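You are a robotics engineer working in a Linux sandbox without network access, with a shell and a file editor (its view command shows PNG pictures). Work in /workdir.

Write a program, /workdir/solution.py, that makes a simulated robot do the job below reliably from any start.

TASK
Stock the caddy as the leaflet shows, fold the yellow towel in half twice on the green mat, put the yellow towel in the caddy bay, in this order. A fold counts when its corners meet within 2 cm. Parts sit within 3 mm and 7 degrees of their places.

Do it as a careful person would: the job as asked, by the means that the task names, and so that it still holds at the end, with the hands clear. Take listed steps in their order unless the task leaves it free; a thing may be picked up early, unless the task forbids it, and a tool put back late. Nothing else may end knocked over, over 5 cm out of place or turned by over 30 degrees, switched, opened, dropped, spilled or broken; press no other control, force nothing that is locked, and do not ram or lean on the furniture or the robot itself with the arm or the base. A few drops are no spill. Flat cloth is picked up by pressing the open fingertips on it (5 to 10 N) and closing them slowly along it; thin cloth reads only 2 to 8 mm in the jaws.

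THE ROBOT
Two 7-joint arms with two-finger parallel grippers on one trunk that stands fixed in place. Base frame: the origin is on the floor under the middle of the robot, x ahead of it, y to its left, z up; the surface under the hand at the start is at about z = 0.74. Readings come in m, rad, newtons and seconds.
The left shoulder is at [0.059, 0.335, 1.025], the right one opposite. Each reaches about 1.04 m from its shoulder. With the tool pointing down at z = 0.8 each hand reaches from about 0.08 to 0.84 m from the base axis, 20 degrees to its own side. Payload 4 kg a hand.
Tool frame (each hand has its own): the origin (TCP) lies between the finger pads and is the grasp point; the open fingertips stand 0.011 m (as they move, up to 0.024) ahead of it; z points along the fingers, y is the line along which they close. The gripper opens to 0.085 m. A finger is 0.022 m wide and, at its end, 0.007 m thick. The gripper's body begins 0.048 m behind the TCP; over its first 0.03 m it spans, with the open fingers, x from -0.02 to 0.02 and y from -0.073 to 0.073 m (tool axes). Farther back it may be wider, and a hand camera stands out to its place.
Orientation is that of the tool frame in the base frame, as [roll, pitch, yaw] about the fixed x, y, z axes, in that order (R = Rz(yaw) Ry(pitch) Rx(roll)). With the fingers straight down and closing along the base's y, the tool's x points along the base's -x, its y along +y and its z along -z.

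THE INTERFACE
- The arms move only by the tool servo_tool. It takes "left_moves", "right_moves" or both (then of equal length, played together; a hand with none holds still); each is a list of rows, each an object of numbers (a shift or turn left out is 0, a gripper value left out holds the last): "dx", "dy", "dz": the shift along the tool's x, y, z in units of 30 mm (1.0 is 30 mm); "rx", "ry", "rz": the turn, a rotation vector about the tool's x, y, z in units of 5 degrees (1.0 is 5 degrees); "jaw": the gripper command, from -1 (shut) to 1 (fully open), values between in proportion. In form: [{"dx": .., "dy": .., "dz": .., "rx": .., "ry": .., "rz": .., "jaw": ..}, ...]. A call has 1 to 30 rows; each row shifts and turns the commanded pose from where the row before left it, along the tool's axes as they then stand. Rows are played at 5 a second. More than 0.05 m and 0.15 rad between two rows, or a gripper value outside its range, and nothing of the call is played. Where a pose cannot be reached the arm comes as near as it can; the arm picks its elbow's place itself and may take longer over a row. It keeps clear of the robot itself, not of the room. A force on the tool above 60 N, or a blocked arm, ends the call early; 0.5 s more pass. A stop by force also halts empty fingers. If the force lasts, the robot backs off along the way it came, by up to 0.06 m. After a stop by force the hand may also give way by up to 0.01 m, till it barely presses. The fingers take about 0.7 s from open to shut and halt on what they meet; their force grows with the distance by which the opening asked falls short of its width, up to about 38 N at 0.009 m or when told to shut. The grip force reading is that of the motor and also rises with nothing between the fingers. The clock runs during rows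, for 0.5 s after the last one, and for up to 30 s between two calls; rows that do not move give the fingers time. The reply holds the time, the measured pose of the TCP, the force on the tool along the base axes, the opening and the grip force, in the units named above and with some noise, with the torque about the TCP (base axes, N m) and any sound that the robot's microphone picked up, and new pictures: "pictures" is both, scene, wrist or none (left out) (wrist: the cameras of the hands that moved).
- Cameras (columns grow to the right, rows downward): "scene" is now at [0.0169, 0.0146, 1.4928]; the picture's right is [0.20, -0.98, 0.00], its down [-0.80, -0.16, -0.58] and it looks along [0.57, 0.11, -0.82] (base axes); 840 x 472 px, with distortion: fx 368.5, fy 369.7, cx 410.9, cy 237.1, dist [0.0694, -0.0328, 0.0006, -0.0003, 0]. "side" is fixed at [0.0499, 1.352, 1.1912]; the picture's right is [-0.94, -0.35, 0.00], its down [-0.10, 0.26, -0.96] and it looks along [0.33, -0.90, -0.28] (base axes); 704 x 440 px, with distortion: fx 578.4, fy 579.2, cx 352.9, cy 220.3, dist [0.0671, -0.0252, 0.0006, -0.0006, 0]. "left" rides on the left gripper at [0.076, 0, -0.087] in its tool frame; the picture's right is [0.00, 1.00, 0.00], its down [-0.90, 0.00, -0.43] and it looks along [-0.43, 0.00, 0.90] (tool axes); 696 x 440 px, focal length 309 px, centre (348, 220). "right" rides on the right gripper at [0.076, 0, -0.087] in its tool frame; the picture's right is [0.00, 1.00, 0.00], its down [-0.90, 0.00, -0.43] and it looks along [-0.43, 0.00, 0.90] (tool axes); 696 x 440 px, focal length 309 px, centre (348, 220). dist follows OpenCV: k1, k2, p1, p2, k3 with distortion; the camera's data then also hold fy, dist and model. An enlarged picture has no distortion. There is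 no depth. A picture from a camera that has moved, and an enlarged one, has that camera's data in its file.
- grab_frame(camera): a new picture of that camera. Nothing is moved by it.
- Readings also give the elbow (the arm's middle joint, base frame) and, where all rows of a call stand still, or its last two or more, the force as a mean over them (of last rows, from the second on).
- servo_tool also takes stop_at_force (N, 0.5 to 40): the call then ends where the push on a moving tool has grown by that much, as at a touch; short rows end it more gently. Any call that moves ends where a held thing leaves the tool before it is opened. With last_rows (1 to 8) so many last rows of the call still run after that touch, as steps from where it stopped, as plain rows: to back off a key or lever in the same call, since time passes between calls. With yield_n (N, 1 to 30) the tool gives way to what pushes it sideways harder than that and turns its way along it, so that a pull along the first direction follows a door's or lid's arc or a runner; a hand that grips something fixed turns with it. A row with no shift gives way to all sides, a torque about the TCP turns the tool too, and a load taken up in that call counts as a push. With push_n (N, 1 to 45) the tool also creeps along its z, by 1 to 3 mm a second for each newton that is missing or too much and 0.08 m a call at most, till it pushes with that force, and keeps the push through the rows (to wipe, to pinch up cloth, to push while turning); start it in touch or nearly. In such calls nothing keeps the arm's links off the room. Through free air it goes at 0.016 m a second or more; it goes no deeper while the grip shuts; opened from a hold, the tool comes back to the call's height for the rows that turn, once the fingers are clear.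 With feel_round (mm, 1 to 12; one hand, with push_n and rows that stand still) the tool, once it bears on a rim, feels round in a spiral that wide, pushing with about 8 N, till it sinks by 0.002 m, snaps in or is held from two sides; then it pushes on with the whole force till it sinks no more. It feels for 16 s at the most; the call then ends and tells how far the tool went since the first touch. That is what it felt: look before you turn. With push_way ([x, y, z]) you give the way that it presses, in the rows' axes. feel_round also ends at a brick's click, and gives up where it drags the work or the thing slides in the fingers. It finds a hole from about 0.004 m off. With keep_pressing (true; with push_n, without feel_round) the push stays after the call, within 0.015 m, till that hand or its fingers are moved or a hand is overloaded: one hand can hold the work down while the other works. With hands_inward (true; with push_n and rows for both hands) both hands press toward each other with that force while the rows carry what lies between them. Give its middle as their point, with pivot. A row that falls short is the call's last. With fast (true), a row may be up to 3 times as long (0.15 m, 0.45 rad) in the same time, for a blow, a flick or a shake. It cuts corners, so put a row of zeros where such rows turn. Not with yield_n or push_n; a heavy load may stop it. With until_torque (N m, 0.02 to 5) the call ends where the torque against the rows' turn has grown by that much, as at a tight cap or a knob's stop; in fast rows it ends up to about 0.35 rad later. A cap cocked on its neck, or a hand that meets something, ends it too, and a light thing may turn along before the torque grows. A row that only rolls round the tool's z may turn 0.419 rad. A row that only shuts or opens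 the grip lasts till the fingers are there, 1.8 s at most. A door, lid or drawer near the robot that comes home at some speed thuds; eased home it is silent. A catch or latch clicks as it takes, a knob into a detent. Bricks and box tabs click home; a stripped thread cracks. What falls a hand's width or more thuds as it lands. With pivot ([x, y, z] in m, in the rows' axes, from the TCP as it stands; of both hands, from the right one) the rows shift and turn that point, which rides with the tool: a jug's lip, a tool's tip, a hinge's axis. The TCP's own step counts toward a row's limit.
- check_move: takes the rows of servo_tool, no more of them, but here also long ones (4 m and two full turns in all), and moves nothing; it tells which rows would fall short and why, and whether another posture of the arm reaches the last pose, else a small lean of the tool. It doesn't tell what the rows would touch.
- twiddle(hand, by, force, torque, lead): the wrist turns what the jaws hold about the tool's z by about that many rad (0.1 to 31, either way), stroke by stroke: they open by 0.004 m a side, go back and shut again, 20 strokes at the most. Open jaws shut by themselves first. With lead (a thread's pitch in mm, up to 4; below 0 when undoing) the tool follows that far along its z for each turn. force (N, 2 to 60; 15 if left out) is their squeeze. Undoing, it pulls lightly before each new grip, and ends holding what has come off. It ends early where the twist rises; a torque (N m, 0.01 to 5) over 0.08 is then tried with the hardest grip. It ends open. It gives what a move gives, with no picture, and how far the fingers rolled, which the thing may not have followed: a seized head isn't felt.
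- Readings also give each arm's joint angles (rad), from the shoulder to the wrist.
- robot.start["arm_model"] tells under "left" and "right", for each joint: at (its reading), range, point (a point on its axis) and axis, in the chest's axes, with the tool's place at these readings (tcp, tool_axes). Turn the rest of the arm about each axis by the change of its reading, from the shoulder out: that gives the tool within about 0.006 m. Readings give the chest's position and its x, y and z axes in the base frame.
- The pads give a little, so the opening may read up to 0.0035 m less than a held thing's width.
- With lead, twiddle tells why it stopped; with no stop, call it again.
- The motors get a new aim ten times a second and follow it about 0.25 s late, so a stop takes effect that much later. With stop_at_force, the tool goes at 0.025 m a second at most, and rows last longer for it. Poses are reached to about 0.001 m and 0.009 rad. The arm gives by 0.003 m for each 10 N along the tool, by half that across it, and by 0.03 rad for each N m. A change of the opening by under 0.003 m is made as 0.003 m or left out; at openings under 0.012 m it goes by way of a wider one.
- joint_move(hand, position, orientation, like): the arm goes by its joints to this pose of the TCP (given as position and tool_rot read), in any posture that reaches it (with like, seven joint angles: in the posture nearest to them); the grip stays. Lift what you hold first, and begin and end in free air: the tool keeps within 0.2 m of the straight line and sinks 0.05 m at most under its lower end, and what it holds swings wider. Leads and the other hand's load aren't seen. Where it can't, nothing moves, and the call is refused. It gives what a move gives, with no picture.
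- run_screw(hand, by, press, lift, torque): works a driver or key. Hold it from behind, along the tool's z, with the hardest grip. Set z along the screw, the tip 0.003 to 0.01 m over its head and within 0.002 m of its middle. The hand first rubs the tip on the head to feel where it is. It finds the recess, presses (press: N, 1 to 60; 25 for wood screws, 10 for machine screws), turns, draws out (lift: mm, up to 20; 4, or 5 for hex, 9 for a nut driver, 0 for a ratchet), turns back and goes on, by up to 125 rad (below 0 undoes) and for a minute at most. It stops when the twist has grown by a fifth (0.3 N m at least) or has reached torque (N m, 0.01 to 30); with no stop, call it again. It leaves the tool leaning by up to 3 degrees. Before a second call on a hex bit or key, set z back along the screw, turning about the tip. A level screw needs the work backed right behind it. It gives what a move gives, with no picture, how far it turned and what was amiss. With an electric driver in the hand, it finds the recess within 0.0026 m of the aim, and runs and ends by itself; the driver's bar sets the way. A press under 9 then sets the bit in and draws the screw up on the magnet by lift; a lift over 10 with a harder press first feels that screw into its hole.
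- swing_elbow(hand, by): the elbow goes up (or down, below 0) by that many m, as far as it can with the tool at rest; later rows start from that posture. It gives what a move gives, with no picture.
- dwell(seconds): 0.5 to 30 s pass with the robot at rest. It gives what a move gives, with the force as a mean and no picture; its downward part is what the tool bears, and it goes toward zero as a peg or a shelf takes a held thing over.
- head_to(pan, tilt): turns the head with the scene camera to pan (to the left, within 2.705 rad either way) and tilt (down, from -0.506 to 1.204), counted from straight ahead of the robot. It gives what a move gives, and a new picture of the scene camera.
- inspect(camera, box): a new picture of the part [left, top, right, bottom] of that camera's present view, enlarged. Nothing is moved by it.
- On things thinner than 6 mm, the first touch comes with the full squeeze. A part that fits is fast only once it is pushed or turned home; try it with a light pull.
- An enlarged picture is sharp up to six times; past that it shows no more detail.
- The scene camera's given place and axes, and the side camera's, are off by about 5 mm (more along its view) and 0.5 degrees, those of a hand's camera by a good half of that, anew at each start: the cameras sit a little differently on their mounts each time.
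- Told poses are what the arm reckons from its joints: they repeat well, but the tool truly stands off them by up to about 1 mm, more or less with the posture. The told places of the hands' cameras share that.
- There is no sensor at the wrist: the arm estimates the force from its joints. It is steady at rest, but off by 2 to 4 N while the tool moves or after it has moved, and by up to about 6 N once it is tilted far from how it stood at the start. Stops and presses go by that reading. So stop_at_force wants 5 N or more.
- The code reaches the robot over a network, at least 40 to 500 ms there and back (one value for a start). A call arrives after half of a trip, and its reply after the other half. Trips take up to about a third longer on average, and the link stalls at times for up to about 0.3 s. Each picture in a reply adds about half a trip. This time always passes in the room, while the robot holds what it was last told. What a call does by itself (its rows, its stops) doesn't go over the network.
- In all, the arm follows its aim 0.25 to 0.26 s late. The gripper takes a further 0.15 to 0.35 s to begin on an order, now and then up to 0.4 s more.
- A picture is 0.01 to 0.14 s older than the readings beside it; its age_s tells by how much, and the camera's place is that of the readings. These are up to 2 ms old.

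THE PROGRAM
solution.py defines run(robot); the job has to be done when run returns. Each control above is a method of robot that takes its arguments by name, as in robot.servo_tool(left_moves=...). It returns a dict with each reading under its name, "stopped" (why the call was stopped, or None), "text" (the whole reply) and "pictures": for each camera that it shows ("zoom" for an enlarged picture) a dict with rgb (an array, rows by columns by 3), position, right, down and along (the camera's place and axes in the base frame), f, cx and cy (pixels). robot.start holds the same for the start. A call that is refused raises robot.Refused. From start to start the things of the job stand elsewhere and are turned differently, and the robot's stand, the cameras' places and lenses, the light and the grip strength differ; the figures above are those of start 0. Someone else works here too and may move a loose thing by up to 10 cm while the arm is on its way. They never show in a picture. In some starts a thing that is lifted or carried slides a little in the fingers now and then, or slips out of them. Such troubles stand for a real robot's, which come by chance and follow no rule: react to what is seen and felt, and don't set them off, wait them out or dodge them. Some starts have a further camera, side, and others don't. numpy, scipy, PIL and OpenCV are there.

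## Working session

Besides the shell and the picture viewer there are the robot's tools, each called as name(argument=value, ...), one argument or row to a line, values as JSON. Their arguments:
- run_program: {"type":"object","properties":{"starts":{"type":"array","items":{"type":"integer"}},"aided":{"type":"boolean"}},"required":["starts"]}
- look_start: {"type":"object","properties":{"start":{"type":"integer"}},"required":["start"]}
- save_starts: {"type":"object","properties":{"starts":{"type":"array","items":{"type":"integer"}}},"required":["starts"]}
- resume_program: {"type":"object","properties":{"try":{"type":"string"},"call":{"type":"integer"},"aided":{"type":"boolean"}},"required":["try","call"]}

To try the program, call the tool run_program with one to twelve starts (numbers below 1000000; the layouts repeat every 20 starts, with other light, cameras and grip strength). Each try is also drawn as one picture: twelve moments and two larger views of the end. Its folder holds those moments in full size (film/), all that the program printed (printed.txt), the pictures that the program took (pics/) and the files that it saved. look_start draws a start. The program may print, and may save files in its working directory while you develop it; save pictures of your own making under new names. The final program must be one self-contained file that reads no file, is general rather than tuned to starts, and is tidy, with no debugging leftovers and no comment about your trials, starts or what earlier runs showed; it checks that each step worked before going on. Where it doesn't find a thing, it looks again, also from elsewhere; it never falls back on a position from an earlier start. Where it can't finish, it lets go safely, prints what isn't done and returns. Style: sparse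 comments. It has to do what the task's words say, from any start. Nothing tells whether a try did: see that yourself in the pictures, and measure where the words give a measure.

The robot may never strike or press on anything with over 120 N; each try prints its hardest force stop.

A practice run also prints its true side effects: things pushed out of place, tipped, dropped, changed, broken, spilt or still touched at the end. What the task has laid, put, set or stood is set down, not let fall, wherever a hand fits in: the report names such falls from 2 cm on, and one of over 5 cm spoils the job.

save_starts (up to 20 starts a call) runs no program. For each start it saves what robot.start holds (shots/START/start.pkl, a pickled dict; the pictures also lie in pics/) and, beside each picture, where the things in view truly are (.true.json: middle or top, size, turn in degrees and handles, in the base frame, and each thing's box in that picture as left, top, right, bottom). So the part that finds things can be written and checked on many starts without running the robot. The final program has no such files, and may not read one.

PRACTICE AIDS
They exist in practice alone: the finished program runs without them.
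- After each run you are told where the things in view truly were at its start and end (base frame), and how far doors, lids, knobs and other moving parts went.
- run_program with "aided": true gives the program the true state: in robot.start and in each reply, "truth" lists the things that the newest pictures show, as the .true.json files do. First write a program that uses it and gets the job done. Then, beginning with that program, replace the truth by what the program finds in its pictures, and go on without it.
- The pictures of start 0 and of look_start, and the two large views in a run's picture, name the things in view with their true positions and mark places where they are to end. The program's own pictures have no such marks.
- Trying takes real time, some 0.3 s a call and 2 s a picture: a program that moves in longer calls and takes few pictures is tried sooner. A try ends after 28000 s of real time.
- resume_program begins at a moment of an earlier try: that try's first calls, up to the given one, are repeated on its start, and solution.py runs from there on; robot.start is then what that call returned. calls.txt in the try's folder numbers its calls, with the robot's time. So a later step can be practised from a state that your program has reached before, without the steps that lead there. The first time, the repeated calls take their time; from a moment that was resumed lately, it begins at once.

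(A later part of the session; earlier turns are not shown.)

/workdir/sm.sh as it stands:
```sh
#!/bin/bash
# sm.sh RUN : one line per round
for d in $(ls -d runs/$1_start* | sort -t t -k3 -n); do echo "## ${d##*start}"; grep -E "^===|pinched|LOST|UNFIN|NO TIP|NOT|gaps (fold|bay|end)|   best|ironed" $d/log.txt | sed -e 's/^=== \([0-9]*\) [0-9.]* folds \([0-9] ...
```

run_program(
  starts=[0,1,2,3,4,5,6,7,8,9,10,11],
  aided=true,
)

```text
start 0: the program ran to its end; ended at 812 s after 333 calls; force stops 0; side effects: none; picture: runs/069_start0/film.png
truly, at the start (base frame, m): mix oil bottle middle [0.643, -0.261, 0.789], turned -168.0 degrees; mix oil bottle middle [0.756, -0.239, 0.789], turned 22.0 degrees; fuel stabilizer bottle middle [0.402, -0.228, 0.796], turned 96.0 degrees; grease jar middle [0.553, -0.246, 0.769], turned -61.0 degrees; plug socket middle [0.409, -0.165, 0.771], turned -177.0 degrees; long spark plug middle [0.46, -0.182, 0.787], turned 0.0 degrees; long spark plug middle [0.46, -0.23, 0.787], turned 0.0 degrees; tire gauge middle [0.46, -0.278, 0.808], turned 0.0 degrees; yellow towel middle [0.635, 0.331, 0.764], its own corners [[0.618, 0.339, 0.743], [0.616, 0.234, 0.75], [0.602, 0.24, 0.759], [0.692, 0.39, 0.743]], 24% lying open; green mat top [0.6, 0.335, 0.742], turned -90.0 degrees; caddy bay top [0.519, -0.01, 0.744], turned -90.0 degrees; tractor caddy middle [0.575, -0.01, 0.757], turned -90.0 degrees
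truly, at the end (base frame, m): mix oil bottle middle [0.643, -0.261, 0.789], turned -168.0 degrees; mix oil bottle middle [0.756, -0.239, 0.789], turned 22.0 degrees; fuel stabilizer bottle middle [0.402, -0.228, 0.796], turned 96.0 degrees; grease jar middle [0.553, -0.246, 0.769], turned -61.0 degrees; plug socket middle [0.409, -0.165, 0.771], turned -177.0 degrees; long spark plug middle [0.46, -0.182, 0.787], turned 0.0 degrees; long spark plug middle [0.46, -0.23, 0.787], turned 0.0 degrees; tire gauge middle [0.46, -0.278, 0.808], turned 0.0 degrees; yellow towel middle [0.569, 0.275, 0.745], its own corners [[0.696, 0.386, 0.747], [0.407, 0.319, 0.743], [0.409, 0.309, 0.747], [0.698, 0.373, 0.746]], 51% lying open; green mat top [0.6, 0.335, 0.742], turned -90.0 degrees; caddy bay top [0.519, -0.01, 0.744], turned -90.0 degrees; tractor caddy middle [0.575, -0.01, 0.757], turned -90.0 degrees; leaflet middle [0.94, -0.102, 0.873], turned -86.0 degrees

start 1: the program ran to its end; ended at 805 s after 371 calls; force stops 0; side effects: none; picture: runs/069_start1/film.png
truly, at the start (base frame, m): mix oil bottle middle [0.461, -0.372, 0.789], turned 104.0 degrees; mix oil bottle middle [0.66, -0.434, 0.789], turned -148.0 degrees; fuel stabilizer bottle middle [0.813, -0.373, 0.796], turned 88.0 degrees; grease jar middle [0.526, -0.448, 0.769], turned 173.0 degrees; plug socket middle [0.464, -0.263, 0.771], turned 51.0 degrees; long spark plug middle [0.51, -0.282, 0.787], turned 0.0 degrees; long spark plug middle [0.51, -0.33, 0.787], turned 0.0 degrees; tire gauge middle [0.51, -0.378, 0.808], turned 0.0 degrees; yellow towel middle [0.638, 0.208, 0.764], its own corners [[0.62, 0.221, 0.743], [0.601, 0.114, 0.764], [0.568, 0.138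, 0.773], [0.711, 0.263, 0.743]], 24% lying open; green mat top [0.65, 0.235, 0.742], turned -90.0 degrees; caddy bay top [0.569, -0.11, 0.744], turned -90.0 degrees; tractor caddy middle [0.625, -0.11, 0.757], turned -90.0 degrees
truly, at the end (base frame, m): mix oil bottle middle [0.461, -0.372, 0.789], turned 104.0 degrees; mix oil bottle middle [0.66, -0.434, 0.789], turned -148.0 degrees; fuel stabilizer bottle middle [0.813, -0.373, 0.796], turned 88.0 degrees; grease jar middle [0.526, -0.448, 0.769], turned 173.0 degrees; plug socket middle [0.464, -0.263, 0.771], turned 51.0 degrees; long spark plug middle [0.51, -0.282, 0.787], turned 0.0 degrees; long spark plug middle [0.51, -0.33, 0.787], turned 0.0 degrees; tire gauge middle [0.51, -0.378, 0.808], turned 0.0 degrees; yellow towel middle [0.607, 0.103, 0.752], its own corners [[0.828, 0.066, 0.744], [0.558, 0.083, 0.753], [0.484, 0.069, 0.743], [0.525, 0.096, 0.776]], 33% lying open; green mat top [0.65, 0.235, 0.742], turned -90.0 degrees; caddy bay top [0.569, -0.11, 0.744], turned -90.0 degrees; tractor caddy middle [0.625, -0.11, 0.757], turned -90.0 degrees; leaflet middle [0.983, -0.154, 0.873], turned -97.0 degrees

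start 2: the program ran to its end; ended at 432 s after 212 calls; force stops 0; side effects: none; picture: runs/069_start2/film.png
truly, at the start (base frame, m): mix oil bottle middle [0.653, -0.395, 0.789], turned 4.0 degrees; mix oil bottle middle [0.807, -0.191, 0.789], turned 58.0 degrees; fuel stabilizer bottle middle [0.624, -0.325, 0.796], turned 168.0 degrees; grease jar middle [0.693, -0.293, 0.769], turned 135.0 degrees; plug socket middle [0.507, -0.323, 0.771], turned -20.0 degrees; long spark plug middle [0.46, -0.282, 0.787], turned 0.0 degrees; long spark plug middle [0.46, -0.33, 0.787], turned 0.0 degrees; tire gauge middle [0.46, -0.378, 0.808], turned 0.0 degrees; yellow towel middle [0.576, 0.245, 0.768], its own corners [[0.554, 0.264, 0.743], [0.529, 0.163, 0.757], [0.51, 0.177, 0.762], [0.645, 0.297, 0.743]], 19% lying open; caddy bay top [0.519, -0.11, 0.744], turned -90.0 degrees; tractor caddy middle [0.575, -0.11, 0.757], turned -90.0 degrees
truly, at the end (base frame, m): mix oil bottle middle [0.653, -0.395, 0.789], turned 4.0 degrees; mix oil bottle middle [0.807, -0.191, 0.789], turned 58.0 degrees; fuel stabilizer bottle middle [0.624, -0.325, 0.796], turned 168.0 degrees; grease jar middle [0.693, -0.293, 0.769], turned 135.0 degrees; plug socket middle [0.507, -0.323, 0.771], turned -20.0 degrees; long spark plug middle [0.46, -0.282, 0.787], turned 0.0 degrees; long spark plug middle [0.46, -0.33, 0.787], turned 0.0 degrees; tire gauge middle [0.46, -0.378, 0.808], turned 0.0 degrees; yellow towel middle [0.519, -0.105, 0.748], its own corners [[0.589, -0.036, 0.758], [0.586, -0.024, 0.749], [0.589, -0.025, 0.746], [0.592, -0.035, 0.746]], 25% lying open; green mat top [0.6, 0.235, 0.742], turned -90.0 degrees; caddy bay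 top [0.519, -0.11, 0.744], turned -90.0 degrees; tractor caddy middle [0.575, -0.11, 0.757], turned -90.0 degrees; leaflet middle [0.95, -0.163, 0.873], turned -88.0 degrees

start 3: the program ran to its end; ended at 807 s after 360 calls; force stops 0; side effects: none; picture: runs/069_start3/film.png
truly, at the start (base frame, m): mix oil bottle middle [0.481, -0.371, 0.789], turned 1.0 degrees; mix oil bottle middle [0.593, -0.341, 0.789], turned -35.0 degrees; fuel stabilizer bottle middle [0.368, -0.379, 0.796], turned -148.0 degrees; grease jar middle [0.669, -0.241, 0.769], turned -125.0 degrees; plug socket middle [0.524, -0.264, 0.771], turned 54.0 degrees; long spark plug middle [0.36, -0.232, 0.787], turned 0.0 degrees; long spark plug middle [0.36, -0.28, 0.787], turned 0.0 degrees; tire gauge middle [0.36, -0.328, 0.808], turned 0.0 degrees; yellow towel middle [0.514, 0.246, 0.762], its own corners [[0.49, 0.266, 0.743], [0.498, 0.161, 0.782], [0.457, 0.155, 0.785], [0.597, 0.281, 0.743]], 25% lying open; green mat top [0.5, 0.285, 0.742], turned -90.0 degrees; caddy bay top [0.419, -0.06, 0.744], turned -90.0 degrees; tractor caddy middle [0.475, -0.06, 0.757], turned -90.0 degrees
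truly, at the end (base frame, m): mix oil bottle middle [0.481, -0.371, 0.789], turned 1.0 degrees; mix oil bottle middle [0.593, -0.341, 0.789], turned -35.0 degrees; fuel stabilizer bottle middle [0.368, -0.379, 0.796], turned -148.0 degrees; grease jar middle [0.669, -0.241, 0.769], turned -125.0 degrees; plug socket middle [0.524, -0.264, 0.771], turned 54.0 degrees; long spark plug middle [0.36, -0.232, 0.787], turned 0.0 degrees; long spark plug middle [0.36, -0.28, 0.787], turned 0.0 degrees; tire gauge middle [0.36, -0.328, 0.808], turned 0.0 degrees; yellow towel middle [0.562, 0.276, 0.744], its own corners [[0.42, 0.44, 0.749], [0.709, 0.425, 0.758], [0.708, 0.128, 0.755], [0.42, 0.112, 0.743]], 96% lying open; green mat top [0.5, 0.285, 0.742], turned -90.0 degrees; caddy bay top [0.419, -0.061, 0.744], turned -90.0 degrees; tractor caddy middle [0.475, -0.062, 0.757], turned -90.0 degrees; leaflet middle [0.847, -0.141, 0.873], turned -88.0 degrees

start 4: the program ran to its end; ended at 564 s after 268 calls; force stops 0; side effects: none; picture: runs/069_start4/film.png
truly, at the start (base frame, m): mix oil bottle middle [0.617, -0.389, 0.789], turned 90.0 degrees; mix oil bottle middle [0.659, -0.239, 0.789], turned -87.0 degrees; fuel stabilizer bottle middle [0.513, -0.258, 0.796], turned -172.0 degrees; grease jar middle [0.514, -0.319, 0.769], turned -75.0 degrees; plug socket middle [0.605, -0.235, 0.771], turned 163.0 degrees; long spark plug middle [0.41, -0.232, 0.787], turned 0.0 degrees; long spark plug middle [0.41, -0.28, 0.787], turned 0.0 degrees; tire gauge middle [0.41, -0.328, 0.808], turned 0.0 degrees; yellow towel middle [0.576, 0.344, 0.768], its own corners [[0.552, 0.361, 0.743], [0.539, 0.26, 0.747], [0.533, 0.268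, 0.769], [0.636, 0.412, 0.743]], 20% lying open; green mat top [0.55, 0.285, 0.742], turned -90.0 degrees; caddy bay top [0.469, -0.06, 0.744], turned -90.0 degrees; tractor caddy middle [0.525, -0.06, 0.757], turned -90.0 degrees; leaflet middle [0.866, -0.181, 0.873], turned -94.0 degrees
truly, at the end (base frame, m): mix oil bottle middle [0.617, -0.389, 0.789], turned 90.0 degrees; mix oil bottle middle [0.659, -0.239, 0.789], turned -87.0 degrees; fuel stabilizer bottle middle [0.513, -0.258, 0.796], turned -172.0 degrees; grease jar middle [0.514, -0.319, 0.769], turned -75.0 degrees; plug socket middle [0.605, -0.235, 0.771], turned 163.0 degrees; long spark plug middle [0.41, -0.232, 0.787], turned 0.0 degrees; long spark plug middle [0.41, -0.28, 0.787], turned 0.0 degrees; tire gauge middle [0.41, -0.328, 0.808], turned 0.0 degrees; yellow towel middle [0.472, -0.059, 0.748], its own corners [[0.55, 0.01, 0.747], [0.552, 0.005, 0.759], [0.551, 0.006, 0.76], [0.552, -0.002, 0.745]], 26% lying open; green mat top [0.55, 0.285, 0.742], turned -90.0 degrees; caddy bay top [0.469, -0.06, 0.744], turned -90.0 degrees; tractor caddy middle [0.525, -0.06, 0.757], turned -90.0 degrees; leaflet middle [0.866, -0.181, 0.873], turned -94.0 degrees

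start 5: the program ran to its end; ended at 825 s after 369 calls; force stops 0; side effects: none; picture: runs/069_start5/film.png
truly, at the start (base frame, m): mix oil bottle middle [0.64, -0.379, 0.789], turned -80.0 degrees; mix oil bottle middle [0.653, -0.511, 0.789], turned 44.0 degrees; fuel stabilizer bottle middle [0.559, -0.399, 0.796], turned 6.0 degrees; grease jar middle [0.352, -0.54, 0.769], turned -150.0 degrees; plug socket middle [0.421, -0.457, 0.771], turned 124.0 degrees; long spark plug middle [0.36, -0.382, 0.787], turned 0.0 degrees; long spark plug middle [0.36, -0.43, 0.787], turned 0.0 degrees; tire gauge middle [0.36, -0.478, 0.808], turned 0.0 degrees; yellow towel middle [0.468, 0.172, 0.764], its own corners [[0.45, 0.198, 0.743], [0.419, 0.077, 0.778], [0.403, 0.109, 0.769], [0.565, 0.206, 0.743]], 26% lying open; green mat top [0.5, 0.135, 0.742], turned -90.0 degrees; caddy bay top [0.419, -0.21, 0.744], turned -90.0 degrees; tractor caddy middle [0.475, -0.21, 0.757], turned -90.0 degrees
truly, at the end (base frame, m): mix oil bottle middle [0.64, -0.379, 0.789], turned -80.0 degrees; mix oil bottle middle [0.653, -0.511, 0.789], turned 44.0 degrees; fuel stabilizer bottle middle [0.559, -0.399, 0.796], turned 6.0 degrees; grease jar middle [0.352, -0.54, 0.769], turned -150.0 degrees; plug socket middle [0.421, -0.457, 0.771], turned 124.0 degrees; long spark plug middle [0.36, -0.382, 0.787], turned 0.0 degrees; long spark plug middle [0.36, -0.43, 0.787], turned 0.0 degrees; tire gauge middle [0.36, -0.478, 0.808], turned 0.0 degrees; yellow towel middle [0.553, 0.16, 0.743], its own corners [[0.431, 0.338, 0.743], [0.69, 0.277, 0.75], [0.676, -0.021, 0.743], [0.385, 0.02, 0.743]], 98% lying open; green mat top [0.5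, 0.135, 0.742], turned -90.0 degrees; caddy bay top [0.419, -0.21, 0.744], turned -90.0 degrees; tractor caddy middle [0.475, -0.21, 0.757], turned -90.0 degrees; leaflet middle [0.844, -0.212, 0.873], turned -91.0 degrees

start 6: the program ran to its end; ended at 830 s after 366 calls; force stops 0; side effects: none; picture: runs/069_start6/film.png
truly, at the start (base frame, m): mix oil bottle middle [0.484, -0.225, 0.789], turned 4.0 degrees; mix oil bottle middle [0.43, -0.312, 0.789], turned -73.0 degrees; fuel stabilizer bottle middle [0.51, -0.312, 0.796], turned -76.0 degrees; grease jar middle [0.656, -0.226, 0.769], turned 61.0 degrees; plug socket middle [0.626, -0.304, 0.771], turned 137.0 degrees; long spark plug middle [0.36, -0.232, 0.787], turned 0.0 degrees; long spark plug middle [0.36, -0.28, 0.787], turned 0.0 degrees; tire gauge middle [0.36, -0.328, 0.808], turned 0.0 degrees; yellow towel middle [0.538, 0.258, 0.764], its own corners [[0.508, 0.277, 0.743], [0.517, 0.155, 0.777], [0.472, 0.218, 0.779], [0.624, 0.315, 0.743]], 24% lying open; green mat top [0.5, 0.285, 0.742], turned -90.0 degrees; caddy bay top [0.419, -0.06, 0.744], turned -90.0 degrees; tractor caddy middle [0.475, -0.06, 0.757], turned -90.0 degrees
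truly, at the end (base frame, m): mix oil bottle middle [0.484, -0.225, 0.789], turned 4.0 degrees; mix oil bottle middle [0.43, -0.312, 0.789], turned -73.0 degrees; fuel stabilizer bottle middle [0.51, -0.312, 0.796], turned -76.0 degrees; grease jar middle [0.656, -0.226, 0.769], turned 61.0 degrees; plug socket middle [0.626, -0.304, 0.771], turned 137.0 degrees; long spark plug middle [0.36, -0.232, 0.787], turned 0.0 degrees; long spark plug middle [0.36, -0.28, 0.787], turned 0.0 degrees; tire gauge middle [0.36, -0.328, 0.808], turned 0.0 degrees; yellow towel middle [0.452, 0.275, 0.744], its own corners [[0.624, 0.412, 0.743], [0.59, 0.131, 0.751], [0.298, 0.133, 0.743], [0.303, 0.42, 0.752]], 93% lying open; green mat top [0.5, 0.285, 0.742], turned -90.0 degrees; caddy bay top [0.419, -0.06, 0.744], turned -90.0 degrees; tractor caddy middle [0.475, -0.06, 0.757], turned -90.0 degrees; leaflet middle [0.829, -0.175, 0.873], turned -82.0 degrees

start 7: the program ran to its end; ended at 813 s after 367 calls; force stops 0; side effects: none; picture: runs/069_start7/film.png
truly, at the start (base frame, m): mix oil bottle middle [0.442, -0.335, 0.789], turned -63.0 degrees; mix oil bottle middle [0.577, -0.186, 0.789], turned -117.0 degrees; fuel stabilizer bottle middle [0.526, -0.339, 0.796], turned -91.0 degrees; grease jar middle [0.51, -0.231, 0.769], turned -170.0 degrees; plug socket middle [0.308, -0.17, 0.771], turned 0.0 degrees; long spark plug middle [0.36, -0.182, 0.787], turned 0.0 degrees; long spark plug middle [0.36, -0.23, 0.787], turned 0.0 degrees; tire gauge middle [0.36, -0.278, 0.808], turned 0.0 degrees; yellow towel middle [0.529, 0.277, 0.76], its own corners [[0.533, 0.291, 0.743], [0.453, 0.226, 0.746], [0.455, 0.21, 0.757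], [0.662, 0.313, 0.744]], 28% lying open; green mat top [0.5, 0.335, 0.742], turned -90.0 degrees; caddy bay top [0.419, -0.01, 0.744], turned -90.0 degrees; tractor caddy middle [0.475, -0.01, 0.757], turned -90.0 degrees; leaflet middle [0.828, -0.079, 0.873], turned -98.0 degrees
truly, at the end (base frame, m): mix oil bottle middle [0.442, -0.335, 0.789], turned -63.0 degrees; mix oil bottle middle [0.577, -0.186, 0.789], turned -117.0 degrees; fuel stabilizer bottle middle [0.526, -0.339, 0.796], turned -91.0 degrees; grease jar middle [0.51, -0.231, 0.769], turned -170.0 degrees; plug socket middle [0.308, -0.17, 0.771], turned 0.0 degrees; long spark plug middle [0.36, -0.182, 0.787], turned 0.0 degrees; long spark plug middle [0.36, -0.23, 0.787], turned 0.0 degrees; tire gauge middle [0.36, -0.278, 0.808], turned 0.0 degrees; yellow towel middle [0.575, 0.332, 0.746], its own corners [[0.425, 0.175, 0.743], [0.715, 0.188, 0.746], [0.728, 0.469, 0.757], [0.459, 0.487, 0.752]], 87% lying open; green mat top [0.5, 0.335, 0.742], turned -90.0 degrees; caddy bay top [0.419, -0.01, 0.744], turned -90.0 degrees; tractor caddy middle [0.475, -0.01, 0.757], turned -90.0 degrees; leaflet middle [0.828, -0.079, 0.873], turned -98.0 degrees

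start 8: the program ran to its end; ended at 818 s after 381 calls; force stops 0; side effects: none; picture: runs/069_start8/film.png
truly, at the start (base frame, m): mix oil bottle middle [0.571, -0.223, 0.789], turned -146.0 degrees; mix oil bottle middle [0.35, -0.217, 0.789], turned -45.0 degrees; fuel stabilizer bottle middle [0.486, -0.24, 0.796], turned 133.0 degrees; grease jar middle [0.667, -0.335, 0.769], turned 144.0 degrees; plug socket middle [0.485, -0.39, 0.771], turned 5.0 degrees; long spark plug middle [0.41, -0.232, 0.787], turned 0.0 degrees; long spark plug middle [0.41, -0.28, 0.787], turned 0.0 degrees; tire gauge middle [0.41, -0.328, 0.808], turned 0.0 degrees; yellow towel middle [0.613, 0.236, 0.763], its own corners [[0.589, 0.254, 0.743], [0.564, 0.139, 0.768], [0.552, 0.18, 0.773], [0.699, 0.285, 0.743]], 24% lying open; green mat top [0.55, 0.285, 0.742], turned -90.0 degrees; caddy bay top [0.469, -0.06, 0.744], turned -90.0 degrees; tractor caddy middle [0.525, -0.06, 0.757], turned -90.0 degrees
truly, at the end (base frame, m): mix oil bottle middle [0.571, -0.223, 0.789], turned -146.0 degrees; mix oil bottle middle [0.35, -0.217, 0.789], turned -45.0 degrees; fuel stabilizer bottle middle [0.486, -0.24, 0.796], turned 133.0 degrees; grease jar middle [0.667, -0.335, 0.769], turned 144.0 degrees; plug socket middle [0.485, -0.39, 0.771], turned 5.0 degrees; long spark plug middle [0.41, -0.232, 0.787], turned 0.0 degrees; long spark plug middle [0.41, -0.28, 0.787], turned 0.0 degrees; tire gauge middle [0.41, -0.328, 0.808], turned 0.0 degrees; yellow towel middle [0.448, 0.317, 0.742], its own corners [[0.31, 0.176, 0.71], [0.309, 0.457, 0.724], [0.604, 0.463, 0.744], [0.597, 0.174, 0.743]], 90% lying open; green mat top [0.55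, 0.285, 0.742], turned -90.0 degrees; caddy bay top [0.469, -0.06, 0.744], turned -90.0 degrees; tractor caddy middle [0.525, -0.06, 0.757], turned -90.0 degrees; leaflet middle [0.894, -0.124, 0.873], turned -91.0 degrees

start 9: the program ran to its end; ended at 817 s after 378 calls; force stops 0; side effects: none; picture: runs/069_start9/film.png
truly, at the start (base frame, m): mix oil bottle middle [0.531, -0.394, 0.789], turned 168.0 degrees; mix oil bottle middle [0.428, -0.384, 0.789], turned -172.0 degrees; fuel stabilizer bottle middle [0.61, -0.5, 0.796], turned 11.0 degrees; grease jar middle [0.677, -0.365, 0.769], turned -105.0 degrees; plug socket middle [0.35, -0.535, 0.771], turned -89.0 degrees; long spark plug middle [0.36, -0.382, 0.787], turned 0.0 degrees; long spark plug middle [0.36, -0.43, 0.787], turned 0.0 degrees; tire gauge middle [0.36, -0.478, 0.808], turned 0.0 degrees; yellow towel middle [0.54, 0.152, 0.762], its own corners [[0.523, 0.165, 0.743], [0.498, 0.055, 0.775], [0.495, 0.051, 0.782], [0.634, 0.211, 0.743]], 27% lying open; green mat top [0.5, 0.135, 0.742], turned -90.0 degrees; caddy bay top [0.419, -0.21, 0.744], turned -90.0 degrees; tractor caddy middle [0.475, -0.21, 0.757], turned -90.0 degrees
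truly, at the end (base frame, m): mix oil bottle middle [0.531, -0.394, 0.789], turned 168.0 degrees; mix oil bottle middle [0.428, -0.384, 0.789], turned -172.0 degrees; fuel stabilizer bottle middle [0.61, -0.5, 0.796], turned 11.0 degrees; grease jar middle [0.677, -0.365, 0.769], turned -105.0 degrees; plug socket middle [0.35, -0.535, 0.771], turned -89.0 degrees; long spark plug middle [0.36, -0.382, 0.787], turned 0.0 degrees; long spark plug middle [0.36, -0.43, 0.787], turned 0.0 degrees; tire gauge middle [0.36, -0.478, 0.808], turned 0.0 degrees; yellow towel middle [0.544, 0.13, 0.745], its own corners [[0.697, -0.029, 0.746], [0.407, -0.02, 0.743], [0.399, 0.293, 0.756], [0.69, 0.28, 0.743]], 92% lying open; green mat top [0.5, 0.135, 0.742], turned -90.0 degrees; caddy bay top [0.419, -0.21, 0.744], turned -90.0 degrees; tractor caddy middle [0.475, -0.21, 0.757], turned -90.0 degrees; leaflet middle [0.83, -0.299, 0.873], turned -93.0 degrees

start 10: the program ran to its end; ended at 828 s after 404 calls; force stops 0; side effects: none; picture: runs/069_start10/film.png
truly, at the start (base frame, m): mix oil bottle middle [0.46, -0.238, 0.789], turned -170.0 degrees; mix oil bottle middle [0.539, -0.357, 0.789], turned 48.0 degrees; fuel stabilizer bottle middle [0.474, -0.36, 0.796], turned -10.0 degrees; grease jar middle [0.371, -0.373, 0.769], turned 135.0 degrees; plug socket middle [0.271, -0.398, 0.771], turned -79.0 degrees; long spark plug middle [0.31, -0.232, 0.787], turned 0.0 degrees; long spark plug middle [0.31, -0.28, 0.787], turned 0.0 degrees; tire gauge middle [0.31, -0.328, 0.808], turned 0.0 degrees; yellow towel middle [0.5, 0.298, 0.766], its own corners [[0.487, 0.302, 0.743], [0.51, 0.2, 0.781], [0.452, 0.229, 0.75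], [0.556, 0.335, 0.743]], 20% lying open; green mat top [0.45, 0.285, 0.742], turned -90.0 degrees; caddy bay top [0.369, -0.06, 0.744], turned -90.0 degrees; tractor caddy middle [0.425, -0.06, 0.757], turned -90.0 degrees; leaflet middle [0.789, -0.165, 0.873], turned -93.0 degrees
truly, at the end (base frame, m): mix oil bottle middle [0.46, -0.238, 0.789], turned -170.0 degrees; mix oil bottle middle [0.539, -0.357, 0.789], turned 48.0 degrees; fuel stabilizer bottle middle [0.474, -0.36, 0.796], turned -10.0 degrees; grease jar middle [0.371, -0.373, 0.769], turned 135.0 degrees; plug socket middle [0.271, -0.398, 0.771], turned -79.0 degrees; long spark plug middle [0.31, -0.232, 0.787], turned 0.0 degrees; long spark plug middle [0.31, -0.28, 0.787], turned 0.0 degrees; tire gauge middle [0.31, -0.328, 0.808], turned 0.0 degrees; yellow towel middle [0.368, 0.215, 0.747], its own corners [[0.437, 0.311, 0.743], [0.427, 0.286, 0.749], [0.441, 0.274, 0.743], [0.439, 0.28, 0.743]], 27% lying open; green mat top [0.45, 0.285, 0.742], turned -90.0 degrees; caddy bay top [0.369, -0.06, 0.744], turned -90.0 degrees; tractor caddy middle [0.425, -0.06, 0.757], turned -90.0 degrees; leaflet middle [0.789, -0.165, 0.873], turned -93.0 degrees

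start 11: the program ran to its end; ended at 502 s after 237 calls; force stops 0; side effects: none; picture: runs/069_start11/film.png
truly, at the start (base frame, m): mix oil bottle middle [0.43, -0.413, 0.789], turned -91.0 degrees; mix oil bottle middle [0.627, -0.289, 0.789], turned 109.0 degrees; fuel stabilizer bottle middle [0.312, -0.324, 0.796], turned -90.0 degrees; grease jar middle [0.463, -0.35, 0.769], turned -178.0 degrees; plug socket middle [0.561, -0.346, 0.771], turned -46.0 degrees; long spark plug middle [0.36, -0.282, 0.787], turned 0.0 degrees; long spark plug middle [0.36, -0.33, 0.787], turned 0.0 degrees; tire gauge middle [0.36, -0.378, 0.808], turned 0.0 degrees; yellow towel middle [0.484, 0.249, 0.763], its own corners [[0.473, 0.273, 0.743], [0.4, 0.192, 0.754], [0.422, 0.182, 0.775], [0.602, 0.299, 0.743]], 26% lying open; green mat top [0.5, 0.235, 0.742], turned -90.0 degrees; caddy bay top [0.419, -0.11, 0.744], turned -90.0 degrees; leaflet middle [0.799, -0.227, 0.873], turned -92.0 degrees; tractor caddy middle [0.475, -0.11, 0.757], turned -90.0 degrees
truly, at the end (base frame, m): mix oil bottle middle [0.43, -0.413, 0.789], turned -91.0 degrees; mix oil bottle middle [0.627, -0.289, 0.789], turned 109.0 degrees; fuel stabilizer bottle middle [0.312, -0.324, 0.796], turned -90.0 degrees; grease jar middle [0.463, -0.35, 0.769], turned -178.0 degrees; plug socket middle [0.561, -0.346, 0.771], turned -46.0 degrees; long spark plug middle [0.36, -0.282, 0.787], turned 0.0 degrees; long spark plug middle [0.36, -0.33, 0.787], turned 0.0 degrees; tire gauge middle [0.36, -0.378, 0.808], turned 0.0 degrees; yellow towel middle [0.422, -0.116, 0.748], its own corners [[0.5, -0.056, 0.752], [0.503, -0.055, 0.745], [0.504, -0.048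, 0.745], [0.499, -0.047, 0.747]], 26% lying open; green mat top [0.5, 0.235, 0.742], turned -90.0 degrees; caddy bay top [0.419, -0.11, 0.744], turned -90.0 degrees; tractor caddy middle [0.475, -0.11, 0.757], turned -90.0 degrees; leaflet middle [0.799, -0.227, 0.873], turned -92.0 degrees
```

```bash
cd /workdir; ./sm.sh 069 140 | sed 's/ \[[0-9]*,[0-9]*,[0-9]*,[0-9]*\] / /'
```

```text
## 0
0 f0 0.26 [143,217] 27  [2.3] 
1 f0 0.55 [211,378] 51  w-n  [2.9,0.0] 
2 f0 0.55 [214,360] 52  w1n  [2.3,2.3] 
3 f0 0.56 [198,382] 41    best 0.090 (None,False)  [2.] 
4 f0 0.42 [170,352] 40  w-n  [3.5,1.7] 
5 f0 0.55 [226,395] 31  w-n  [2.3,1.7] 
6 f0 0.79 [285,292] 18  w-T  [5.5,2.] 
7 f0 0.82 [288,299] 17  w-F  [2.3,2.] 
8 f0 0.95 [298,317] 22 Il 
9 f0 0.96 [294,327] 18  w-T  [2.,1.7] 
10 f0 0.95 [298,329] 17  w-T  [4.1,2.] 
11 f0 0.91 [284,328] 16  w-T  [1.7,1.7] 
12 f0 0.97 [301,330] 15 Il Il 
13 f0 0.99 [301,330] 14 Il 
14 f0 0.99 [302,329] 15  w1T NO TIP 
15 f0 0.99 [303,329] 15  w1T  [2.,2.] 
16 f0 0.99 [298,323] 14 Il 
17 f0 0.99 [298,324] 8 Il 
18 f0 0.98 [298,324] 14  w1T  [2.,1.7] 
19 f0 1.02 [302,327] 7 Il 
20 f0 1.02 [302,327] 6  w1T  [2.,8.1] 
21 f0 1.04 [301,331] 14 Il 
22 f0 1.00 [299,328] 12  w1T  [2.9,1.7] 
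23 f0 1.01 [302,330] 14 Il 
24 f0 1.02 [302,329] 7  [2.,2.3]  fold1 [((0,3),[4,-4,1]),((1,2),[3,-1,2])] 
25 f1 0.53 [170,304] 5  end [((3,0),[-2,13,1]),((1,2),[2,-10,4])] 
## 1
0 f0 0.26 [151,219] 27  [2.8] 
1 f0 0.30 [147,269] 30  w1n  [2.4,2.8] LOST False [2.4,0.0] 
2 f0 0.33 [156,281] 20  w1n  [2.4,2.4] 
3 f0 0.90 [296,324] 21  w1T  [2.8,2.4] 
4 f0 1.01 [300,330] 14 Il 
5 f0 1.01 [300,330] 9  [2.4,2.4]  fold1 [((1,2),[-3,5,0]),((0,3),[4,9,2])] 
6 f1 0.53 [171,306] 7  [4.4,2.4]  fold2 max 23 [(2,[0,0,4]),(1,[-10,2,6]),(3,[-3,-20,7]),(0,[-12,1,8])] 
7 f2 0.27 [157,168] 9  [6.8,4.4] LOST False [6.,0.0] 
8 f0 0.41 [167,300] 30  w1n  [6.,2.] 
9 f0 0.45 [243,356] 75    best 0.090 (None,False)  [2.8] 
10 f0 0.37 [129,385] 50  w1n  [4.,2.4] 
11 f0 0.57 [223,433] 19  w1n  [8.4,3.2] 
12 f0 0.97 [294,328] 11 Il 
13 f0 0.96 [293,328] 12  w1T  [2.8,2.8] 
14 f0 1.00 [301,330] 10 Il 
15 f0 1.00 [300,330] 11  [2.8,2.]  fold1 [((1,0),[1,3,9]),((2,3),[11,17,13])] 
16 f1 0.52 [156,335] 10  [3.6,2.4] 
17 f0 0.67 [267,342] 20  w1n  [2.4,3.2] 
18 f0 0.75 [286,332] 20  w1T  [3.2,2.4] 
19 f0 0.92 [282,330] 24  w1F  [2.4,2.4] 
20 f0 1.02 [299,329] 12 Il 
21 f0 1.03 [299,333] 8  [2.8,2.4]  fold1 [((2,1),[1,-13,5]),((3,0),[15,-9,4])] 
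22 f1 0.55 [175,309] 11  [8.,9.2] LOST False [0.0,2.8] 
23 f0 0.34 [136,372] 50  end [((2,3),[41,27,33]),((0,1),[-270,17,9])] 
## 2
0 f0 0.20 [143,197] 26  [3.2] 
1 f0 0.58 [223,368] 49  w-n  [1.6,2.9] 
2 f0 1.02 [295,333] 11 Il 
3 f0 1.03 [300,331] 11  w1T NO TIP 
4 f0 1.03 [299,331] 11  w1T NO TIP 
5 f0 1.03 [299,332] 11  w-F  [1.9,1.9] 
6 f0 1.03 [299,334] 5  [2.9,2.4]  fold1 [((2,3),[-2,0,1]),((1,0),[5,4,6])] 
7 f1 0.53 [155,333] 8  [1.9,1.6] 
8 f1 0.47 [166,311] 16  [1.9,2.9] 
9 f0 0.92 [273,330] 10  w1T  [1.9,1.6] 
10 f0 1.05 [302,331] 5  [2.4,2.4]  fold1 [((2,3),[-5,-2,0]),((1,0),[1,0,9])] 
11 f1 0.54 [156,334] 6  [3.5,1.6]  fold2 max 18 [(2,[0,0,1]),(3,[15,4,2]),(1,[-1,1,3]),(0,[1,0,13])] 
12 f2 0.28 [154,175] 8  [4.5,3.2]  bay max 16 [(3,[0,0,4]),(2,[-10,-3,4]),(1,[-11,-6,7]),(0,[1,-3,16])]  end max 16 [(3,[0,0,4]),
## 3
0 f0 0.28 [184,193] 29  [3.2] 
1 f0 0.37 [169,264] 21    best 0.090 (None,False)  [2.4] 
2 f0 0.41 [186,267] 17  w1n  [2.9,3.6] 
3 f0 0.62 [213,311] 12  w1n  [2.4,2.4] 
4 f0 0.66 [233,304] 19  w1n  [4.3,2.9] 
5 f0 0.72 [244,299] 8  w1F  [3.6,2.4] 
6 f0 0.73 [251,302] 8  w1F  [6.,2.9] 
7 f0 0.71 [247,294] 12  w1F  [3.2,2.4] 
8 f0 0.68 [230,302] 14  w1n  [4.,7.2] LOST False [4.,0.0] 
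9 f0 0.42 [174,365] 27  w1n  [2.9,3.2] 
10 f0 0.73 [241,325] 20  w-T  [2.9,3.2] 
11 f0 0.60 [244,295] 19  w1n  [4.,2.9] 
12 f0 0.70 [258,298] 22  w1n  [2.4,0.0] 
13 f0 0.71 [255,301] 25  w-F  [4.,1.6] 
14 f0 0.78 [280,299] 15  w-T  [2.4,6.] 
15 f0 0.81 [263,326] 38  w1T  [6.,2.4] 
16 f0 0.74 [247,325] 21  w1F  [0.0,4.] 
17 f0 0.74 [246,331] 22  w1T  [2.9,2.4] 
18 f0 0.96 [300,326] 12 Il Il 
19 f0 0.98 [300,327] 16 Il 
20 f0 1.01 [302,330] 10  w1T  [1.6,2.4] 
21 f0 1.02 [300,329] 10 Il Il 
22 f0 1.02 [299,329] 10  w1T  [1.2,2.4] 
23 f0 1.01 [303,330] 13  end [((0,1),[289,-15,9]),((3,2),[288,16,12])] 
## 4
0 f0 0.22 [129,193] 19  [2.4] 
1 f0 0.40 [206,259] 41  w1n  [4.8,2.] 
2 f0 0.83 [280,325] 26  w1T  [1.7,2.4] 
3 f0 0.95 [300,322] 19 Il 
4 f0 0.96 [300,322] 23 Il 
5 f0 0.96 [300,323] 23  w1T  [2.7,2.7] 
6 f0 1.02 [300,330] 5  [2.4,2.4]  fold1 [((0,3),[-5,-6,5]),((1,2),[-2,-5,2])] 
7 f1 0.53 [170,304] 7  [2.4,4.4] 
8 f1 0.47 [172,286] 20  [2.,2.] 
9 f0 0.46 [200,418] 74  w1n  [2.7,2.] 
10 f0 0.85 [295,319] 22  w1F  [2.,2.7] 
11 f0 0.96 [298,326] 14 Il Il 
12 f0 0.95 [300,328] 31  w1T  [2.4,2.4] 
13 f0 1.03 [300,334] 3  [2.,2.4]  fold1 [((0,3),[-2,-4,1]),((1,2),[-2,-4,4])] 
14 f1 0.53 [169,302] 7  [4.1,2.7]  fold2 max 17 [(3,[0,0,1]),(0,[-10,-1,4]),(1,[-11,2,12]),(2,[-10,3,14])] 
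15 f2 0.28 [159,172] 5  [4.4,3.7]  bay max 17 [(3,[0,0,3]),(0,[-12,-2,5]),(1,[-7,0,17]),(2,[-8,-1,18])]  end max 17 [(3,[0,0,3]),(
## 5
0 f0 0.27 [148,224] 23  [4.9] 
1 f0 0.43 [219,254] 24  w1n  [2.9,0.0] 
2 f0 0.42 [225,247] 17  w1n  [2.9,2.3] 
3 f0 0.81 [263,304] 6  w1F  [8.4,0.0] 
4 f0 0.79 [262,302] 8  w1T  [3.5,2.9] 
5 f0 0.77 [252,297] 8  w1F  [2.9,3.2] 
6 f0 0.78 [252,303] 8  w1T  [3.2,3.5] 
7 f0 0.73 [244,296] 9  w1T  [2.,2.9] 
8 f0 1.02 [302,331] 29 Il 
9 f0 0.99 [302,328] 30 Il 
10 f0 0.99 [302,329] 31  w1T  [1.7,1.7] 
11 f0 0.91 [300,322] 27  w1T  [2.3,2.3] 
12 f0 1.01 [303,330] 27 Il 
13 f0 1.01 [303,330] 27  w-T  [1.7,1.7] 
14 f0 1.01 [302,330] 18 Il 
15 f0 1.02 [302,330] 18  w1T  [2.9,2.] 
16 f0 1.01 [300,331] 26 Il 
17 f0 1.01 [300,331] 26  w-T  [1.7,2.3] 
18 f0 0.98 [298,329] 19 Il 
19 f0 0.98 [298,330] 19  w1T  [2.3,2.] 
20 f0 1.00 [298,336] 27 Il 
21 f0 1.00 [298,336] 26  w1F  [2.,2.] 
22 f0 1.01 [299,328] 22 Il Il 
23 f0 0.98 [298,325] 24  w1T  [2.9,0.0] 
24 f0 0.97 [297,320] 23  w1T  [2.3,2.9] 
25 f0 0.98 [301,327] 29 Il 
26 f0 0.98 [302,327] 28  w1F  [2.9,1.2] 
27 f0 1.01 [302,327] 20 Il Il 
28 f0 1.02 [302,332] 20  end [((0,1),[259,-61,7]),((2,3),[-291,41,0])] 
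## 6
0 f0 0.25 [154,195] 12  [5.2] 
1 f0 0.50 [189,340] 37  w-n  [8.8,2.8] 
2 f0 0.36 [159,349] 21    best 0.090 (None,False)  [2.8] 
3 f0 0.39 [151,404] 23    best 0.090 (None,False)  [3.2] 
4 f0 0.45 [166,407] 55  w-n  [8.4,3.2] LOST False [8.4,0.0] 
5 f0 0.42 [161,389] 37  w1n  [2.8,2.8] 
6 f0 0.74 [276,299] 15  w1F  [2.8,1.6] 
7 f0 0.76 [282,313] 28  w1T  [2.4,0.0] 
8 f0 0.75 [284,315] 24  w1F  [4.4,2.4] 
9 f0 0.70 [298,298] 15  w1n  [2.4,2.8] 
10 f0 1.03 [299,331] 10 Il 
11 f0 1.02 [300,328] 10  w1T  [2.8,2.4] 
12 f0 1.04 [302,331] 11 Il 
13 f0 1.04 [303,331] 11  w1T  [2.4,1.6] 
14 f0 1.02 [302,332] 16 Il 
15 f0 1.02 [302,331] 15  [2.4,2.8]  fold1 [((2,1),[4,-14,10]),((3,0),[2,-4,3])] 
16 f1 0.54 [171,304] 6  [4.,2.8]  fold2 max 28 [(2,[0,0,1]),(3,[-2,-4,2]),(1,[25,-11,3]),(0,[3,0,9])] 
17 f2 0.29 [162,172] 5  [2.8,2.] LOST False [0.0,2.] 
18 f0 0.40 [163,310] 31  w1n  [2.8,2.4] 
19 f0 0.54 [227,382] 34  w1n  [4.,2.4] 
20 f0 0.47 [209,329] 23  w1n  [6.,4.] 
21 f0 0.56 [232,366] 20  w-n  [2.8,3.6] 
22 f0 0.55 [220,372] 15  w-n  [2.4,5.2] 
23 f0 0.98 [296,328] 7  end [((0,1),[-34,-281,8]),((2,3),[5,287,9])] 
## 7
0 f0 0.30 [164,232] 30  [2.1] 
1 f0 0.49 [195,380] 61  w-n  [1.6,2.1] 
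2 f0 0.90 [301,331] 12  w1F NO TIP 
3 f0 0.90 [300,331] 12  w-T  [2.8,2.8] 
4 f0 1.02 [301,331] 9  [2.3,2.1]  fold1 [((2,3),[1,-7,8]),((1,0),[8,4,20])] 
5 f1 0.54 [158,333] 6  [3.9,1.6]  fold2 max 29 [(3,[0,0,1]),(1,[-16,-4,2]),(2,[-14,-1,2]),(0,[-10,-12,25])] 
6 f2 0.28 [157,175] 8  [8.5,2.3] 
7 f0 0.63 [219,367] 18  w1n  [2.8,1.6] 
8 f0 0.77 [234,335] 7  w1F  [2.8,2.8] 
9 f0 0.83 [243,333] 5  w1F  [2.1,2.1] 
10 f0 0.84 [246,331] 10  w1F  [0.0,2.8] 
11 f0 0.84 [246,333] 10  w1F  [2.8,3.7] 
12 f0 0.89 [257,333] 12  w1F  [2.1,6.9] 
13 f0 0.83 [257,340] 29  w1F  [2.1,2.3] 
14 f0 0.86 [264,332] 8  w1F  [2.3,6.] 
15 f0 0.84 [273,324] 15  w1F  [2.1,2.8] 
16 f0 0.94 [282,330] 9  w1T  [9.7,2.3] 
17 f0 0.86 [277,324] 13  w1F  [2.3,0.0] 
18 f0 0.85 [260,329] 13  w1F  [8.7,2.3] 
19 f0 0.99 [289,335] 13 Il Il 
20 f0 1.01 [301,333] 13  w1T  [1.6,2.3] 
21 f0 0.93 [295,326] 24 Il Il 
22 f0 0.92 [300,327] 41 Il 
23 f0 0.92 [300,328] 45  end [((3,2),[269,-18,5]),((0,1),[290,13,3])] 
## 8
0 f0 0.26 [144,232] 25  [3.6] 
1 f0 0.29 [143,254] 21  w1n  [3.9,2.1] 
2 f0 0.82 [297,312] 15  w1F  [0.0,2.7] 
3 f0 0.85 [300,308] 15  w1T  [2.7,2.1] 
4 f0 0.97 [304,320] 15 Il Il 
5 f0 0.99 [301,326] 14 Il 
6 f0 1.00 [301,325] 14 Il 
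7 f0 1.01 [305,328] 13  w1T  [0.0,2.7] 
8 f0 0.99 [298,331] 8  [2.4,2.1]  fold1 [((0,1),[14,-20,1]),((2,3),[-34,11,2])] 
9 f1 0.55 [161,342] 13  [2.4,2.7] 
10 f0 1.03 [303,329] 11 Il 
11 f0 1.04 [304,329] 10  w1T  [2.4,2.7] 
12 f0 1.02 [301,333] 7 Il 
13 f0 0.61 [233,341] 29  w1n  [0.0,0.0] 
14 f0 0.57 [217,340] 29  w1n  [2.4,0.0] 
15 f0 0.55 [215,336] 27  w1n  [0.0,3.3] 
16 f0 0.53 [209,340] 25  w-n  [2.4,2.7] 
17 f0 0.86 [272,326] 37  w-F  [8.4,9.9] 
18 f0 1.01 [302,326] 17 Il 
19 f0 1.01 [301,328] 13 Il 
20 f0 1.01 [301,329] 14  w-T  [0.0,2.4] 
21 f0 0.99 [300,324] 8 Il 
22 f0 0.93 [300,314] 13  w1F  [2.1,0.0] 
23 f0 0.91 [300,308] 9  w-T  [0.0,2.4] 
24 f0 0.92 [291,316] 12  w1F  [0.0,2.1] 
25 f0 0.90 [295,297] 6  w-T  [0.0,2.1] 
26 f0 0.89 [294,295] 7  w1T  [0.0,0.0] 
27 f0 0.89 [294,294] 8  w-T  [0.0,2.4] 
28 f0 0.88 [293,295] 15  w1T  [0.0,2.4] 
29 f0 0.88 [291,295] 8  end [((3,2),[7,289,1]),((0,1),[-1,281,14])] 
## 9
0 f0 0.28 [149,241] 26  [2.3] 
1 f0 0.29 [111,314] 21  w1n  [2.1,2.9] 
2 f0 0.61 [259,353] 21  w1n  [2.3,2.1] 
3 f0 1.02 [300,330] 8  [2.3,2.3]  fold1 [((1,2),[-3,1,0]),((0,3),[0,5,7])] 
4 f1 0.53 [168,307] 4  [0.0,1.6] 
5 f1 0.49 [176,290] 15  [3.9,2.9]  fold2 max 21 [(0,[0,0,1]),(2,[14,-16,1]),(1,[3,-13,3]),(3,[3,-2,11])] 
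6 f2 0.28 [166,169] 8  [2.9,2.9] 
7 f0 0.59 [247,302] 32  w1n  [2.3,2.9] 
8 f0 0.73 [277,294] 27  w1F  [2.3,2.3] 
9 f0 0.95 [295,325] 18 Ir Il 
10 f0 0.95 [295,326] 17  w-T  [2.9,2.3] 
11 f0 0.96 [298,322] 14  w1T NO TIP 
12 f0 0.95 [298,321] 14 Il 
13 f0 0.96 [300,321] 14  w-T  [2.9,2.9] 
14 f0 0.94 [296,329] 14  w-T  [2.3,3.1] 
15 f0 0.95 [297,320] 17  w-F  [2.3,2.1] 
16 f0 0.98 [296,332] 19 Il 
17 f0 0.91 [294,330] 80  w-T  [2.9,2.1] 
18 f0 0.96 [294,327] 12 Il 
19 f0 0.97 [294,327] 12 Il 
20 f0 0.99 [295,325] 11  [2.3,2.3]  fold1 [((2,3),[7,12,8]),((1,0),[-38,-1,6])] 
21 f1 0.51 [154,332] 5  [2.3,2.3] 
22 f0 0.87 [263,328] 8  w1T  [2.3,2.3] 
23 f0 0.95 [297,326] 14 Il 
24 f0 0.95 [298,327] 15  w1F  [2.1,2.1] 
25 f0 0.97 [296,335] 16  end [((3,2),[-291,13,13]),((1,0),[290,-9,3])] 
## 10
0 f0 0.22 [142,207] 24  [3.2] 
1 f0 0.52 [232,316] 32  w1n  [2.3,2.3] 
2 f0 0.90 [299,327] 12  w1T  [0.0,2.3] 
3 f0 0.93 [298,327] 13 Il 
4 f0 0.94 [298,328] 14  w-F  [2.,1.6] 
5 f0 0.87 [287,307] 16  w-T  [4.,1.6] 
6 f0 0.92 [300,318] 13  w-T  [2.3,0.0] 
7 f0 0.99 [298,327] 12 Il 
8 f0 1.00 [299,327] 11 Il 
9 f0 1.01 [299,327] 10  [2.3,2.3]  fold1 [((1,0),[-11,-1,1]),((2,3),[0,7,1])] 
10 f1 0.54 [157,335] 8  [3.6,2.]  fold2 max 25 [(0,[0,0,1]),(1,[-15,-3,1]),(2,[-16,9,3]),(3,[7,9,3])] 
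11 f2 0.29 [164,182] 12  [7.6,0.0] 
12 f0 0.27 [157,170] 9  w1n  [4.,3.6] 
13 f0 0.25 [153,176] 6  w1n  [3.2,8.5] 
14 f0 0.51 [155,336] 19  w-n  [2.9,3.2] 
15 f0 0.54 [166,338] 14  w-n  [2.3,2.9] 
16 f0 1.02 [301,332] 11 Il 
17 f0 1.02 [300,332] 7  [2.9,2.3]  fold1 [((2,3),[7,-4,15]),((1,0),[2,-1,9])] 
18 f1 0.53 [157,332] 9  [2.,2.3] 
19 f1 0.48 [160,315] 14  [2.3,7.6] 
20 f0 0.57 [231,425] 16  w1n  [2.3,2.3] 
21 f0 1.00 [301,331] 14 Il 
22 f0 0.99 [302,331] 17 Il 
23 f0 0.99 [303,330] 15  w1F  [1.6,2.3] 
24 f0 1.02 [301,333] 6  [2.3,2.3]  fold1 [((3,2),[-2,1,1]),((0,1),[4,3,2])] 
25 f1 0.54 [158,335] 6  [3.6,3.2]  fold2 max 37 [(0,[0,0,1]),(2,[37,4,1]),(3,[31,2,1]),(1,[25,-10,7])] 
26 f2 0.29 [152,185] 5  end max 37 [(0,[0,0,1]),(2,[4,-37,1]),(3,[2,-31,1]),(1,[-10,-25,7])] 
## 11
0 f0 0.27 [149,235] 24  [3.5] 
1 f0 0.37 [148,319] 30  w1n  [2.,2.3] 
2 f0 0.66 [242,347] 37  w-n  [2.9,2.9] 
3 f0 1.01 [299,329] 6  [2.3,2.3]  fold1 [((0,3),[1,-2,13]),((1,2),[-3,-3,4])] 
4 f1 0.53 [171,303] 9  [4.3,2.9]  fold2 max 14 [(0,[0,0,1]),(3,[9,2,1]),(1,[1,4,11]),(2,[2,6,13])] 
5 f2 0.29 [161,173] 5  [2.9,5.2] 
6 f0 0.56 [228,315] 26  w1n  [2.9,2.3] 
7 f0 0.45 [201,398] 30  w1n  [2.9,2.3] 
8 f0 0.87 [291,329] 50  w1F  [2.9,2.3] 
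9 f0 1.03 [305,329] 6 Il 
10 f0 1.03 [303,331] 6  [2.9,2.3]  fold1 [((2,1),[-3,-8,3]),((3,0),[4,-2,1])] 
11 f1 0.54 [171,306] 6  [5.2,2.3]  fold2 max 20 [(2,[0,0,3]),(3,[-6,-1,4]),(1,[12,-7,11]),(0,[-2,-1,13])] 
12 f2 0.28 [160,170] 9  [4.1,8.1]  bay max 11 [(1,[0,0,3]),(2,[-7,1,3]),(3,[-8,-4,5]),(0,[1,-3,10])]  end max 11 [(1,[0,0,3]),(2
```

```bash
cd /workdir; for r in $(ls runs | cut -d_ -f1 | sort -u); do n=$(ls -d runs/${r}_* | wc -l); echo -n "$r:$n:$(cat runs/${r}_*/log.txt 2>/dev/null | grep -c 'gaps') "; done; echo; for r in 035 036 037 038 039 040 041 042 043 044 045 046 047 048 049; do grep -h -E "gaps (fold|bay)" runs/${r}_*/log.txt 2>/dev/null | sed -e 's/   gaps //; s/, /,/g' | cut -c1-90 | head -30 | sed "s/^/$r /"; done | head -60
```

```text
002:1:0 003:1:0 004:3:0 005:8:0 006:1:0 007:1:0 008:1:0 009:1:0 010:12:0 011:1:0 012:1:0 013:1:0 014:12:0 015:1:0 016:1:0 017:1:0 018:1:0 019:12:96 020:2:0 021:12:40 022:1:4 023:1:0 024:1:0 025:1:0 026:1:6 027:1:0 028:1:3 029:1:4 030:1:6 031:1:0 032:1:5 033:1:5 034:1:7 035:1:12 036:1:15 037:1:8 038:1:20 039:1:4 040:12:32 041:1:0 042:1:0 043:1:0 044:1:0 045:1:0 046:1:0 047:1:0 048:1:0 049:1:0 050:1:0 051:1:0 052:1:0 053:1:0 054:1:0 055:12:47 056:1:0 057:1:0 058:1:0 059:1:0 060:12:14 061:1:0 062:1:0 063:1:0 064:1:0 065:12:35 066:1:5 067:1:5 068:1:5 069:12:61 
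040 fold1 [((3,0),[-4,6,1]),((1,2),[3,-5,1])]
040 fold2 max 60 [(3,[0,0,1]),(2,[29,-3,1]),(0,[35,49,3]),(1,[42,31,16])]
040 bay max 93 [(2,[0,0,3]),(0,[7,85,5]),(3,[-1,-7,15]),(1,[37,56,18])]
040 fold1 [((2,3),[3,-7,21]),((1,0),[-5,1,1])]
040 fold2 max 98 [(0,[0,0,1]),(1,[-6,-98,1]),(2,[-37,-51,1]),(3,[-7,-9,12])]
040 bay max 97 [(1,[0,0,3]),(0,[-5,97,4]),(2,[-23,56,4]),(3,[-21,82,24])]
040 fold1 [((0,1),[5,-3,18]),((3,2),[1,6,2])]
040 fold2 max 26 [(2,[0,0,1]),(3,[-10,2,3]),(0,[-8,5,4]),(1,[5,-1,24])]
040 bay max 32 [(0,[0,0,3]),(2,[32,-1,4]),(3,[4,-9,5]),(1,[18,-10,28])]
040 fold1 [((3,0),[-3,6,2]),((2,1),[-3,7,1])]
040 fold2 max 17 [(1,[0,0,1]),(2,[-12,3,7]),(3,[-16,-2,7]),(0,[-13,-1,9])]
040 bay max 29 [(1,[0,0,3]),(2,[-28,0,7]),(3,[-28,0,9]),(0,[-12,8,13])]
040 fold1 [((2,1),[9,-8,7]),((0,3),[-2,10,0])]
040 fold2 max 23 [(3,[0,0,1]),(0,[-8,15,4]),(2,[-8,2,18]),(1,[1,6,23])]
040 bay max 30 [(0,[0,0,5]),(3,[27,-5,5]),(2,[0,-4,17]),(1,[9,-9,19])]
```

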